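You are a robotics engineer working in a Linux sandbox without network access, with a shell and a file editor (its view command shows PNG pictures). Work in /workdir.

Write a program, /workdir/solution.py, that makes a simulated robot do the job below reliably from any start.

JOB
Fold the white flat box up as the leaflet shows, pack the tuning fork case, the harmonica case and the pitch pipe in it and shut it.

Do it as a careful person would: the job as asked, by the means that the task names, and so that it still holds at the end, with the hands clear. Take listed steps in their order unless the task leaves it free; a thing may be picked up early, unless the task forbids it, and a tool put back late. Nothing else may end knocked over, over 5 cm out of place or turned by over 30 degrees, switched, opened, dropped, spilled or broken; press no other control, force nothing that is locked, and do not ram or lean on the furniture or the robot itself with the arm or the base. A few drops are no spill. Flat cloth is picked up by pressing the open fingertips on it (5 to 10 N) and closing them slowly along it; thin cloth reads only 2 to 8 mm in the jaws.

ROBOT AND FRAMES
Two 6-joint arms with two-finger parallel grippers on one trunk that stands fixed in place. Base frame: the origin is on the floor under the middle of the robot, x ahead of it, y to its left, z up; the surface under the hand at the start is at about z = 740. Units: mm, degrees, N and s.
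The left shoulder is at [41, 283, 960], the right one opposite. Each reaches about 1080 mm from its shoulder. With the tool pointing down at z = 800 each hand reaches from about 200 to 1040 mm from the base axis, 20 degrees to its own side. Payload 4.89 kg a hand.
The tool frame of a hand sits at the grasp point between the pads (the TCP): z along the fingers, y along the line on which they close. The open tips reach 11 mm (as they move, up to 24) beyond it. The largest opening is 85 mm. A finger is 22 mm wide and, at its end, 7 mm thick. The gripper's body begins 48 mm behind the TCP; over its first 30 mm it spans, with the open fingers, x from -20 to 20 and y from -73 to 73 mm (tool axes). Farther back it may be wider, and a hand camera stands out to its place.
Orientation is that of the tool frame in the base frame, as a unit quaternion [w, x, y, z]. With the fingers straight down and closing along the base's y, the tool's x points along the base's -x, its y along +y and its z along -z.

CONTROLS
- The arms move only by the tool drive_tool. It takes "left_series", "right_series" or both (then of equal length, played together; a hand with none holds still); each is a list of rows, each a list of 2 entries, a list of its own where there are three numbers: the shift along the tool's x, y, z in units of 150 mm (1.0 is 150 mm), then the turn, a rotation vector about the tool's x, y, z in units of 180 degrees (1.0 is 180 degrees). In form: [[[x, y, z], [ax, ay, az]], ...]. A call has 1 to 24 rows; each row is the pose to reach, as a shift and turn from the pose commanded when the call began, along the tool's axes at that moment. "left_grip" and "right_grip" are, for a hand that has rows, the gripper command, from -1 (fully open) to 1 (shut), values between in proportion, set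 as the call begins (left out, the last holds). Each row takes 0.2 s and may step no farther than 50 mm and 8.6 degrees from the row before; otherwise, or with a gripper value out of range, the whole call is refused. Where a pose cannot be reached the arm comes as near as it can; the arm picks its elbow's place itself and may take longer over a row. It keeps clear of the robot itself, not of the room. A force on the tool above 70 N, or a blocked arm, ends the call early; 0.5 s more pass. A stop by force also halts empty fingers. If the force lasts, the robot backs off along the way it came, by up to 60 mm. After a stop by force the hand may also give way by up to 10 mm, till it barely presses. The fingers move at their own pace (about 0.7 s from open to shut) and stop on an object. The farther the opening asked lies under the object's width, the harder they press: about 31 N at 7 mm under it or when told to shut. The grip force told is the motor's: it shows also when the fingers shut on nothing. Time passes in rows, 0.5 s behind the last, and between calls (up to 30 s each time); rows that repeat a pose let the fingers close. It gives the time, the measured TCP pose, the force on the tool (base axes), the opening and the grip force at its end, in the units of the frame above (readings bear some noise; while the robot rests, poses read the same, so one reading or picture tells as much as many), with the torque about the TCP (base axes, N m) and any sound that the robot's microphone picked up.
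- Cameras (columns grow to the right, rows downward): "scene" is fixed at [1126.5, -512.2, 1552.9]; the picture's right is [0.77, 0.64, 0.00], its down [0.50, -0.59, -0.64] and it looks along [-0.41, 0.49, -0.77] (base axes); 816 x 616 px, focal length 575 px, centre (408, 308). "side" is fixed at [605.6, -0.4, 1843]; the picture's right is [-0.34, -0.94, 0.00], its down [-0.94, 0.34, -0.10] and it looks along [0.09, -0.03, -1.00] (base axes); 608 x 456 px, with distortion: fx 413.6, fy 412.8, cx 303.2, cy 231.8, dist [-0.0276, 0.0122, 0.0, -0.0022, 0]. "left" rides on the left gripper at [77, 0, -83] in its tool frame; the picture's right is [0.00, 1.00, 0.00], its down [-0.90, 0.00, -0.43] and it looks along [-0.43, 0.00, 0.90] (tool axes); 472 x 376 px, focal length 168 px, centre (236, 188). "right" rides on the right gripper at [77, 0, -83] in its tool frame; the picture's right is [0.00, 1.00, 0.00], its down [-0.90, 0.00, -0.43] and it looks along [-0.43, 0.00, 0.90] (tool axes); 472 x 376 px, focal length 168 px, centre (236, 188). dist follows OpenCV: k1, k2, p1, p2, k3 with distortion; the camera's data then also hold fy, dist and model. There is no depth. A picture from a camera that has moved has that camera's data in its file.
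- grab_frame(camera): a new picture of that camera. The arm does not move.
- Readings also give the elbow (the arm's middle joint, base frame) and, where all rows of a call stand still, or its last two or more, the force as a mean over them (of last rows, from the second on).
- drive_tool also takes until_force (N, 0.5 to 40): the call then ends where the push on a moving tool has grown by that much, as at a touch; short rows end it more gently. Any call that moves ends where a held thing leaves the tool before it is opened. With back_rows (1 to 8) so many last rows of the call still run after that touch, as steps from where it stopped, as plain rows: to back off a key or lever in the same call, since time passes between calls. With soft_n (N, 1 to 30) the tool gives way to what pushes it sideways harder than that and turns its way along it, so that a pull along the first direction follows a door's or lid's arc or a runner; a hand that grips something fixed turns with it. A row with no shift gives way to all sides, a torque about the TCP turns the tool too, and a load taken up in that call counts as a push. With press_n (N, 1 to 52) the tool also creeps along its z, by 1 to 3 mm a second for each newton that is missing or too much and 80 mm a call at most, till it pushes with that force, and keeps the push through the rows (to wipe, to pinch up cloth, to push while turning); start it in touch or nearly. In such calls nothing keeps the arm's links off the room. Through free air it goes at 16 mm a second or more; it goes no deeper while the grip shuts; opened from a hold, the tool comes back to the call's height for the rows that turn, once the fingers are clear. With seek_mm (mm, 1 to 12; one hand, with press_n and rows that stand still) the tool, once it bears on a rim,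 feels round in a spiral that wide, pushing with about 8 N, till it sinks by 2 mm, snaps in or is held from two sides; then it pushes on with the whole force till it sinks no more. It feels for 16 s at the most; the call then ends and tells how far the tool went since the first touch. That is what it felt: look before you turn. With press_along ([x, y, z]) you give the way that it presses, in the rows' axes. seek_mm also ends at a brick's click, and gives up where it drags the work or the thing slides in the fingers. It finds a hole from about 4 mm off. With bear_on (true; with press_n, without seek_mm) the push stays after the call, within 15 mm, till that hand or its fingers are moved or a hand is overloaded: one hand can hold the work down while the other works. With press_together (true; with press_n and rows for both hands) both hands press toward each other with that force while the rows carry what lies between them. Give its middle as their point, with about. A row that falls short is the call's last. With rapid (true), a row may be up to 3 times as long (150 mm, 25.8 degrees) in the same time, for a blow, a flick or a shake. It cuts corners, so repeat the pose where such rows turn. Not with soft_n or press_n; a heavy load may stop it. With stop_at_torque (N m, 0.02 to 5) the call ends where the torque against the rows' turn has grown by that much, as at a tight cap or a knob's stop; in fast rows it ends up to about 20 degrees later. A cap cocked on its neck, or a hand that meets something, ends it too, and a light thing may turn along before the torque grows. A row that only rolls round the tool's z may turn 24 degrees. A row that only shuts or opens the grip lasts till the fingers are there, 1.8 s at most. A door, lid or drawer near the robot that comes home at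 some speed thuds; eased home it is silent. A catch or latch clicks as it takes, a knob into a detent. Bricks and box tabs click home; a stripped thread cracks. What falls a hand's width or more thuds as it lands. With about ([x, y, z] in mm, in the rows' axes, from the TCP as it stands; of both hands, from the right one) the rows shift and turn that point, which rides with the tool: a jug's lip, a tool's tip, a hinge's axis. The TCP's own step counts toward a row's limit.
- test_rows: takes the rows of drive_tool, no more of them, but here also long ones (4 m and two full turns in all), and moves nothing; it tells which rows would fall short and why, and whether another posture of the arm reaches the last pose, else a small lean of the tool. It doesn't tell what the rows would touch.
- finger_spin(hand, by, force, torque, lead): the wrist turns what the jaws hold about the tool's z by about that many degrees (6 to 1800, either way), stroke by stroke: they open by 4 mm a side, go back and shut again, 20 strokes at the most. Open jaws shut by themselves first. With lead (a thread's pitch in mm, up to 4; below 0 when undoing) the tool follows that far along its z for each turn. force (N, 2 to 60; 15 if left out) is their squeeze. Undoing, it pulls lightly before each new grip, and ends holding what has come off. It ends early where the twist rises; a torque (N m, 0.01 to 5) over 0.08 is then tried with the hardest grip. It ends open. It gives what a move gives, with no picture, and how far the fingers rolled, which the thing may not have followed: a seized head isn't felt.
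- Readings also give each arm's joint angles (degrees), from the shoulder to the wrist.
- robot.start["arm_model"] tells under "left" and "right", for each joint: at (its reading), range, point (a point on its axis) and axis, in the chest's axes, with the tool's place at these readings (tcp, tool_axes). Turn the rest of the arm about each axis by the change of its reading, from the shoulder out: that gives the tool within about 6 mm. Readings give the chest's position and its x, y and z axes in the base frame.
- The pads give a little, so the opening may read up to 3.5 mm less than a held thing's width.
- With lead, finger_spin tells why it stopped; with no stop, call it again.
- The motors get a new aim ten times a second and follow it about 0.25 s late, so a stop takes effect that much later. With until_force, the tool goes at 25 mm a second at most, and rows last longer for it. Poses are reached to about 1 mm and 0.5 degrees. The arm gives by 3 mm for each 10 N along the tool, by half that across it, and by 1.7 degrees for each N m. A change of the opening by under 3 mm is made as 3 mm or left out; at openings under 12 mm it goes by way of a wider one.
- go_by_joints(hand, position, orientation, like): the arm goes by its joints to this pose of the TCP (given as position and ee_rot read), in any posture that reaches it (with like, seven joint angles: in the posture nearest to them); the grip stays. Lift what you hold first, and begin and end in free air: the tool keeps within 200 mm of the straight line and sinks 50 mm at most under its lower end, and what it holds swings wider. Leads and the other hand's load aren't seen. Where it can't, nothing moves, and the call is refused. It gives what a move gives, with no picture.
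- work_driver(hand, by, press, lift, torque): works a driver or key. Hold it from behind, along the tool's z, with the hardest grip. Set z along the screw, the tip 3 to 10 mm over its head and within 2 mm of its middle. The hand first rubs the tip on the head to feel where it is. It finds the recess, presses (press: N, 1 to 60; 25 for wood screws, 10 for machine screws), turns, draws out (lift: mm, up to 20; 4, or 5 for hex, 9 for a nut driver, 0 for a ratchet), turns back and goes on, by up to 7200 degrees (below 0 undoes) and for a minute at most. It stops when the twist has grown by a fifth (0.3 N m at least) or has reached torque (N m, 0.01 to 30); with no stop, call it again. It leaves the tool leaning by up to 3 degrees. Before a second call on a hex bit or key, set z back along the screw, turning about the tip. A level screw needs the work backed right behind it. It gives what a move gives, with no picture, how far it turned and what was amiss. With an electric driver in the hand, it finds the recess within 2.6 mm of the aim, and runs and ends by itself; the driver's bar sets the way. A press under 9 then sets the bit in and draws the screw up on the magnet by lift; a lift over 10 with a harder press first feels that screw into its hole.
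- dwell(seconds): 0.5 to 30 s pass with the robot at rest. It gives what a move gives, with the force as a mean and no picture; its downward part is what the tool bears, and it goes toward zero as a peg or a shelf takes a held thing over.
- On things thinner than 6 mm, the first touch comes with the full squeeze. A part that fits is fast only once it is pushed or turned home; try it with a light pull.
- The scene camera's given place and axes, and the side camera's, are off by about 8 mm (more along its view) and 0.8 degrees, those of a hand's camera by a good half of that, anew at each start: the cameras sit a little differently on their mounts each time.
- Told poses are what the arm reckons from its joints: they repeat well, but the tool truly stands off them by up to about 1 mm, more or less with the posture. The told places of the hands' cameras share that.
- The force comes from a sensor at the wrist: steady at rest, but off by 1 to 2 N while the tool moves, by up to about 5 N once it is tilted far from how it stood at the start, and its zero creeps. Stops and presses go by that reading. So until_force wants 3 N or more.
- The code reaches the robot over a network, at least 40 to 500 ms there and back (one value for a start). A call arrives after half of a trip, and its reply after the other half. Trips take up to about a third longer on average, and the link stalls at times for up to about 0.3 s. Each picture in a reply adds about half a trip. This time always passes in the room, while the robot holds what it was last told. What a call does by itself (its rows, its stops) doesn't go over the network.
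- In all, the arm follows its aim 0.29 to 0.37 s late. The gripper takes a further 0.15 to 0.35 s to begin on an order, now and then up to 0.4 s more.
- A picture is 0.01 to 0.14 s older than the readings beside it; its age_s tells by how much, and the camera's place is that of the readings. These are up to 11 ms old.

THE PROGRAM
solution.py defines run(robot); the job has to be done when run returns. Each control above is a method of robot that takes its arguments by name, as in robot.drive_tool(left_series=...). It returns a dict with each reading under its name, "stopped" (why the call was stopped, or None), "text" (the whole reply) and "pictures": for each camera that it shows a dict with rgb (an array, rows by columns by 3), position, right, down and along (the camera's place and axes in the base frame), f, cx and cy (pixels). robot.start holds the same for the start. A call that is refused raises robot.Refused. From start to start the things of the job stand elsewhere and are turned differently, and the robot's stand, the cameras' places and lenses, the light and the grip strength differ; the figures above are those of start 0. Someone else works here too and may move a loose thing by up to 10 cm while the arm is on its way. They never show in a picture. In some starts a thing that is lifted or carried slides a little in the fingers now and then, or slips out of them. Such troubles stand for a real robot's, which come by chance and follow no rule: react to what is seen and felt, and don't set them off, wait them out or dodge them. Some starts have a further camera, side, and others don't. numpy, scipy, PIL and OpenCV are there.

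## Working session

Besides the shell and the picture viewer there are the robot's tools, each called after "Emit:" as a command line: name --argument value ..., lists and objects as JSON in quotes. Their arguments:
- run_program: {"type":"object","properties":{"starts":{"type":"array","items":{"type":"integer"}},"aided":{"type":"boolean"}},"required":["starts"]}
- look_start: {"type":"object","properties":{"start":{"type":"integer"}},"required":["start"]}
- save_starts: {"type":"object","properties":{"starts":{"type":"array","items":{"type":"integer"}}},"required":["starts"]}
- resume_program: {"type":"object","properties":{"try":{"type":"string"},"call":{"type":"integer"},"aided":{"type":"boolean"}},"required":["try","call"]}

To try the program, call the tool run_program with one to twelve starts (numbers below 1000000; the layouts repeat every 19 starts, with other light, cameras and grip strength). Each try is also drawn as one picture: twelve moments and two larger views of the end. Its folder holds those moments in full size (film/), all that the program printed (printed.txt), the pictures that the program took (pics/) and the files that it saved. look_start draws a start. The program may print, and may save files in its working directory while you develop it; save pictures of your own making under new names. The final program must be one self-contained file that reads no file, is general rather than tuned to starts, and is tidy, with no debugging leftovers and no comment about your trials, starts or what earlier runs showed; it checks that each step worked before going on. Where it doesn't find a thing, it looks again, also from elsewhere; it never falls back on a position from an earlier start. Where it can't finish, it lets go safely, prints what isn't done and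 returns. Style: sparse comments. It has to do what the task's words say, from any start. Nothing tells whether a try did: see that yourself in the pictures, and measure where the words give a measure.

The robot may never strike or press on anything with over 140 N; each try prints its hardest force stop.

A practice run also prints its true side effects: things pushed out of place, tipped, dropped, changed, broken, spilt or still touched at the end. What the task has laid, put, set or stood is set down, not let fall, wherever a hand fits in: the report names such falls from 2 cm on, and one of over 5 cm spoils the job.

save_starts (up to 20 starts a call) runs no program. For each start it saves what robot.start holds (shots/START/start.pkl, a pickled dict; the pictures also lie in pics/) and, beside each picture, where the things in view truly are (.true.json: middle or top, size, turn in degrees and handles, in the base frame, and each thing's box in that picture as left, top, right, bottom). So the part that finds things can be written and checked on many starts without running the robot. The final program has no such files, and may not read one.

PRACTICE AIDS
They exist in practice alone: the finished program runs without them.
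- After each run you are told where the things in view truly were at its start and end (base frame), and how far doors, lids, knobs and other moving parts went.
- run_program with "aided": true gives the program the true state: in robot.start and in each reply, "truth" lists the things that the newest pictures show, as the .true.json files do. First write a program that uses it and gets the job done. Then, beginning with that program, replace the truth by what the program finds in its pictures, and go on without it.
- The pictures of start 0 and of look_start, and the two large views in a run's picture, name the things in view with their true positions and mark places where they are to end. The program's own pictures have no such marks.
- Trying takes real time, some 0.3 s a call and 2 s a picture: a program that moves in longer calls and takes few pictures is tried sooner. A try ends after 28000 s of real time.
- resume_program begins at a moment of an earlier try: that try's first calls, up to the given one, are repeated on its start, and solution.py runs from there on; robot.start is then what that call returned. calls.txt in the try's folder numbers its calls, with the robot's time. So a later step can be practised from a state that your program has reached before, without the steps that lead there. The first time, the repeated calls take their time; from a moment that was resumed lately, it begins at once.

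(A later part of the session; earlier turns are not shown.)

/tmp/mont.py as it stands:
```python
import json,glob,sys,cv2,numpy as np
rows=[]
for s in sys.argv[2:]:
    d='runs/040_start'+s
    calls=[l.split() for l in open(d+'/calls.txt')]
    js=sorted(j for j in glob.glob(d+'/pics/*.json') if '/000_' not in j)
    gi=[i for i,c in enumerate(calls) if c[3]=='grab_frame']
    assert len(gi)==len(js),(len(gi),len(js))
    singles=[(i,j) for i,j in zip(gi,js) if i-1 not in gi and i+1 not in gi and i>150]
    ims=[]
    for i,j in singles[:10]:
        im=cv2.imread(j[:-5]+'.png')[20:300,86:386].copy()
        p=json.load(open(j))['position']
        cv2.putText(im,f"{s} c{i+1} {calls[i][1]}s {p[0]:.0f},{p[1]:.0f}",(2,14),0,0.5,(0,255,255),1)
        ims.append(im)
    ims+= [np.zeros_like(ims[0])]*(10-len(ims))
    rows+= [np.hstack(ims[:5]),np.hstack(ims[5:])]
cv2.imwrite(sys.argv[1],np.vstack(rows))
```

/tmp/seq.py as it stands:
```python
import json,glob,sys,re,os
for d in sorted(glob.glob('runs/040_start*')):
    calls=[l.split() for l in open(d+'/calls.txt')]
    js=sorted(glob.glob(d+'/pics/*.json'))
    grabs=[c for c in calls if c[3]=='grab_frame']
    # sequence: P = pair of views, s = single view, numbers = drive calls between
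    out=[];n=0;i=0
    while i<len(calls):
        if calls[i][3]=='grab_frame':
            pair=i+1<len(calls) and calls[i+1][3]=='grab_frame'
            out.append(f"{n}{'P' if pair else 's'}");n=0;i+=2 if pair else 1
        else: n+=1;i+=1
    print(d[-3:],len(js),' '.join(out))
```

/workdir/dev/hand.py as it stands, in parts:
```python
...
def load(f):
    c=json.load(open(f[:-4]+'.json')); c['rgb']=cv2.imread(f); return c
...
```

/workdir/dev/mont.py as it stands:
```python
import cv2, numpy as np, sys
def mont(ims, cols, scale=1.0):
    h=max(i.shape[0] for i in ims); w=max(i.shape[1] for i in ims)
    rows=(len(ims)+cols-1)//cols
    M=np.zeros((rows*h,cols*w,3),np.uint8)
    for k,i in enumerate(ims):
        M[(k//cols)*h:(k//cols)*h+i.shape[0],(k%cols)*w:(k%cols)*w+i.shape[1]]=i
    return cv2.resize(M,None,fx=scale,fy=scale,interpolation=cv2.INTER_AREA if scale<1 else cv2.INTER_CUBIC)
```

```bash
cd /workdir && sed -i 's/040_start/043_start/' /tmp/seq.py /tmp/mont.py && python3 /tmp/seq.py && python3 - <<'E'
import glob,cv2,numpy as np
ims=[]
for d in sorted(glob.glob('runs/043_start*')):
    js=sorted(j for j in glob.glob(d+'/pics/*.png') if '/000_' not in j)
    row=[]
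    for j in (js[-5],js[-1]):
        im=cv2.resize(cv2.imread(j),(283,226),interpolation=cv2.INTER_AREA); cv2.putText(im,d[-3:],(2,14),0,.5,(0,255,255),1); row.append(im)
    ims.append(np.hstack(row))
cv2.imwrite('/tmp/end.png',np.vstack([np.hstack(ims[i:i+3]) for i in range(0,12,3)]))
E
```

```text
512 57 1P 1P 1P 1P 2s 2s 2s 2P 2s 8s 2P 7P 1P 13P 13P 12P 14P 36P 13P 13P 13P 1P 2s 8s 2P 2s 9s 2P 2s 9s 2P 31P
513 59 1P 1P 1P 1P 2s 2s 2s 2P 2s 8s 2P 6P 1P 13P 13P 12P 14P 37P 13P 13P 13P 1P 2s 8s 2P 2s 6s 1s 8s 2P 2s 8s 2P 31P
514 57 1P 1P 1P 1P 2s 2s 2s 1s 2P 7P 1P 13P 13P 12P 14P 36P 13P 13P 13P 1P 2s 9s 2P 2s 8s 2P 2s 6s 1s 8s 8s 2P 31P
515 54 1P 1P 1P 1P 2s 2s 2s 2P 6P 1P 13P 13P 12P 14P 36P 13P 13P 13P 1P 2s 8s 2P 2s 8s 9s 2P 2s 9s 2P 31P
516 57 1P 1P 1P 1P 2s 2s 1s 2P 2s 8s 2P 6P 1P 13P 13P 12P 14P 36P 13P 13P 13P 1P 2s 9s 2P 2s 8s 2P 2s 8s 2P 31P
517 57 1P 1P 1P 1P 2s 2s 2s 2P 2s 8s 2P 6P 1P 13P 13P 12P 14P 36P 13P 13P 13P 1P 2s 9s 2P 2s 8s 2P 2s 8s 2P 31P
518 63 1P 1P 1P 1P 2s 2s 2s 2P 2s 8s 2P 2s 8s 2P 7P 6P 1P 13P 13P 12P 17P 36P 13P 13P 13P 1P 2s 8s 2P 2s 9s 2P 2s 9s 2P 31P
521 56 1P 1P 1P 1P 2s 2s 2s 2P 7P 6P 1P 13P 13P 12P 14P 36P 13P 13P 13P 1P 2s 8s 2P 2s 8s 2P 2s 8s 8s 2P 31P
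522 57 1P 1P 1P 1P 2s 2s 2s 2P 2s 8s 2P 7P 1P 13P 13P 12P 14P 36P 13P 13P 13P 1P 2s 8s 2P 2s 8s 2P 2s 8s 2P 31P
527 57 1P 1P 1P 1P 2s 2s 2s 1s 2P 7P 1P 13P 13P 12P 14P 36P 13P 13P 13P 1P 2s 9s 2P 2s 8s 2P 2s 8s 6s 1s 8s 2P 31P
529 61 1P 1P 1P 1P 2s 2s 2s 2P 2s 2P 2s 2P 7P 1P 2s 14P 13P 12P 14P 36P 13P 13P 13P 1P 2s 8s 2P 2s 8s 9s 2P 2s 9s 2P 31P
530 63 1P 1P 1P 1P 2s 2s 1s 2P 2s 8s 2P 2s 8s 2P 7P 1P 13P 13P 12P 14P 37P 13P 13P 13P 1P 2s 9s 2P 2s 8s 8s 8s 2P 2s 8s 2P 31P
```

View /tmp/end.png

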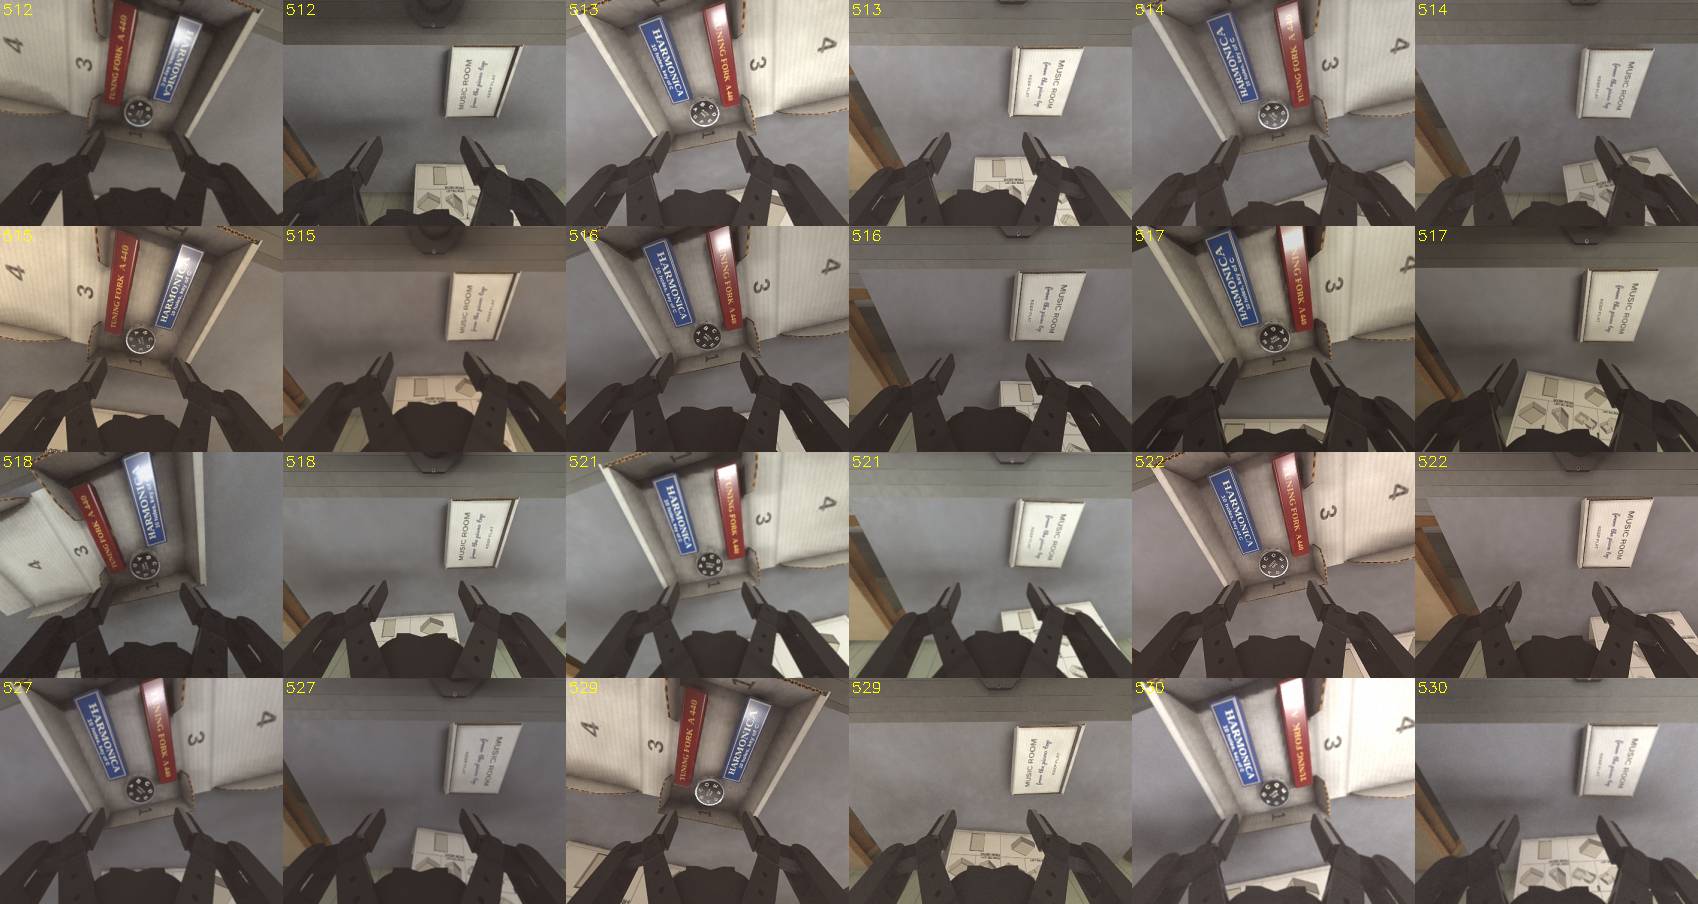

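```bash
cd /workdir && python3 - <<'E'
import json,glob,cv2,numpy as np
rows=[]
for s,sel in (('513',slice(2,6)),('514',slice(4,8)),('527',slice(5,9)),('530',slice(2,6))):
    d='runs/043_start'+s
    calls=[l.split() for l in open(d+'/calls.txt')]
    js=sorted(j for j in glob.glob(d+'/pics/*.json') if '/000_' not in j)
    gi=[i for i,c in enumerate(calls) if c[3]=='grab_frame']
    singles=[(i,j) for i,j in zip(gi,js) if i-1 not in gi and i+1 not in gi and i>150][sel]
    ims=[]
    for i,j in singles:
        im=cv2.imread(j[:-5]+'.png')[20:280,86:386].copy(); p=json.load(open(j))['position']
        cv2.putText(im,f"{s} c{i+1} {p[0]:.0f},{p[1]:.0f}",(2,14),0,0.5,(0,255,255),1); ims.append(im)
    rows.append(np.hstack(ims))
cv2.imwrite('/tmp/m3.png',np.vstack(rows))
E
cmp solution.py runs/043_start530/solution.py && echo "solution.py is the file that was run"; grep -n '#' solution.py
```

```text
solution.py is the file that was run
43:# ---------------------------------------------------------------- poses and motion
220:# ---------------------------------------------------------------- shapes
222:# Edges of the box's u > 0 half as chains of (u, v) corners, with their height; None breaks a chain.
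237:# Half-planes (|u|, v, limit) round the flat blank.
239:# The standing leaflet, from the middle of its foot.
292:# ---------------------------------------------------------------- vision
529:# ---------------------------------------------------------------- the job
531:# Places of the two hands for a look over the whole table: x, |y|, z and the wrist's lean.
557:    # Getting about
597:    # Looking
679:    # Finding and moving the things
827:    # Sliding the blank to the table's edge, where a finger gets under the near panels
881:            # The pads creep on the card, so the fingers go a little farther than the blank should.
888:    # Folding
918:        # Friction on the panel's edge breaks the crease; a second, lower bite then lifts it.
1088:    # Shutting
```

View /tmp/m3.png

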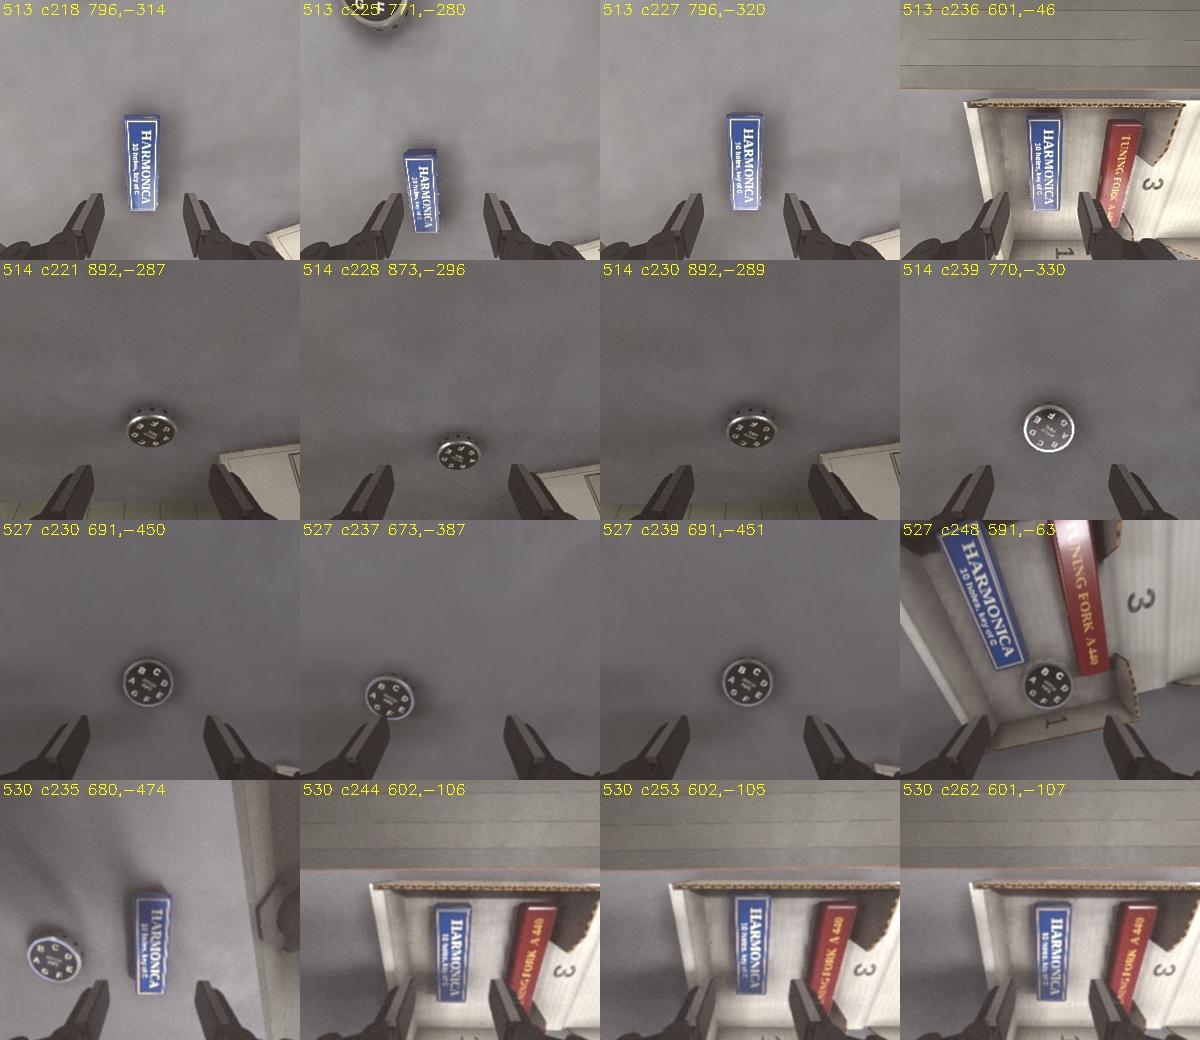

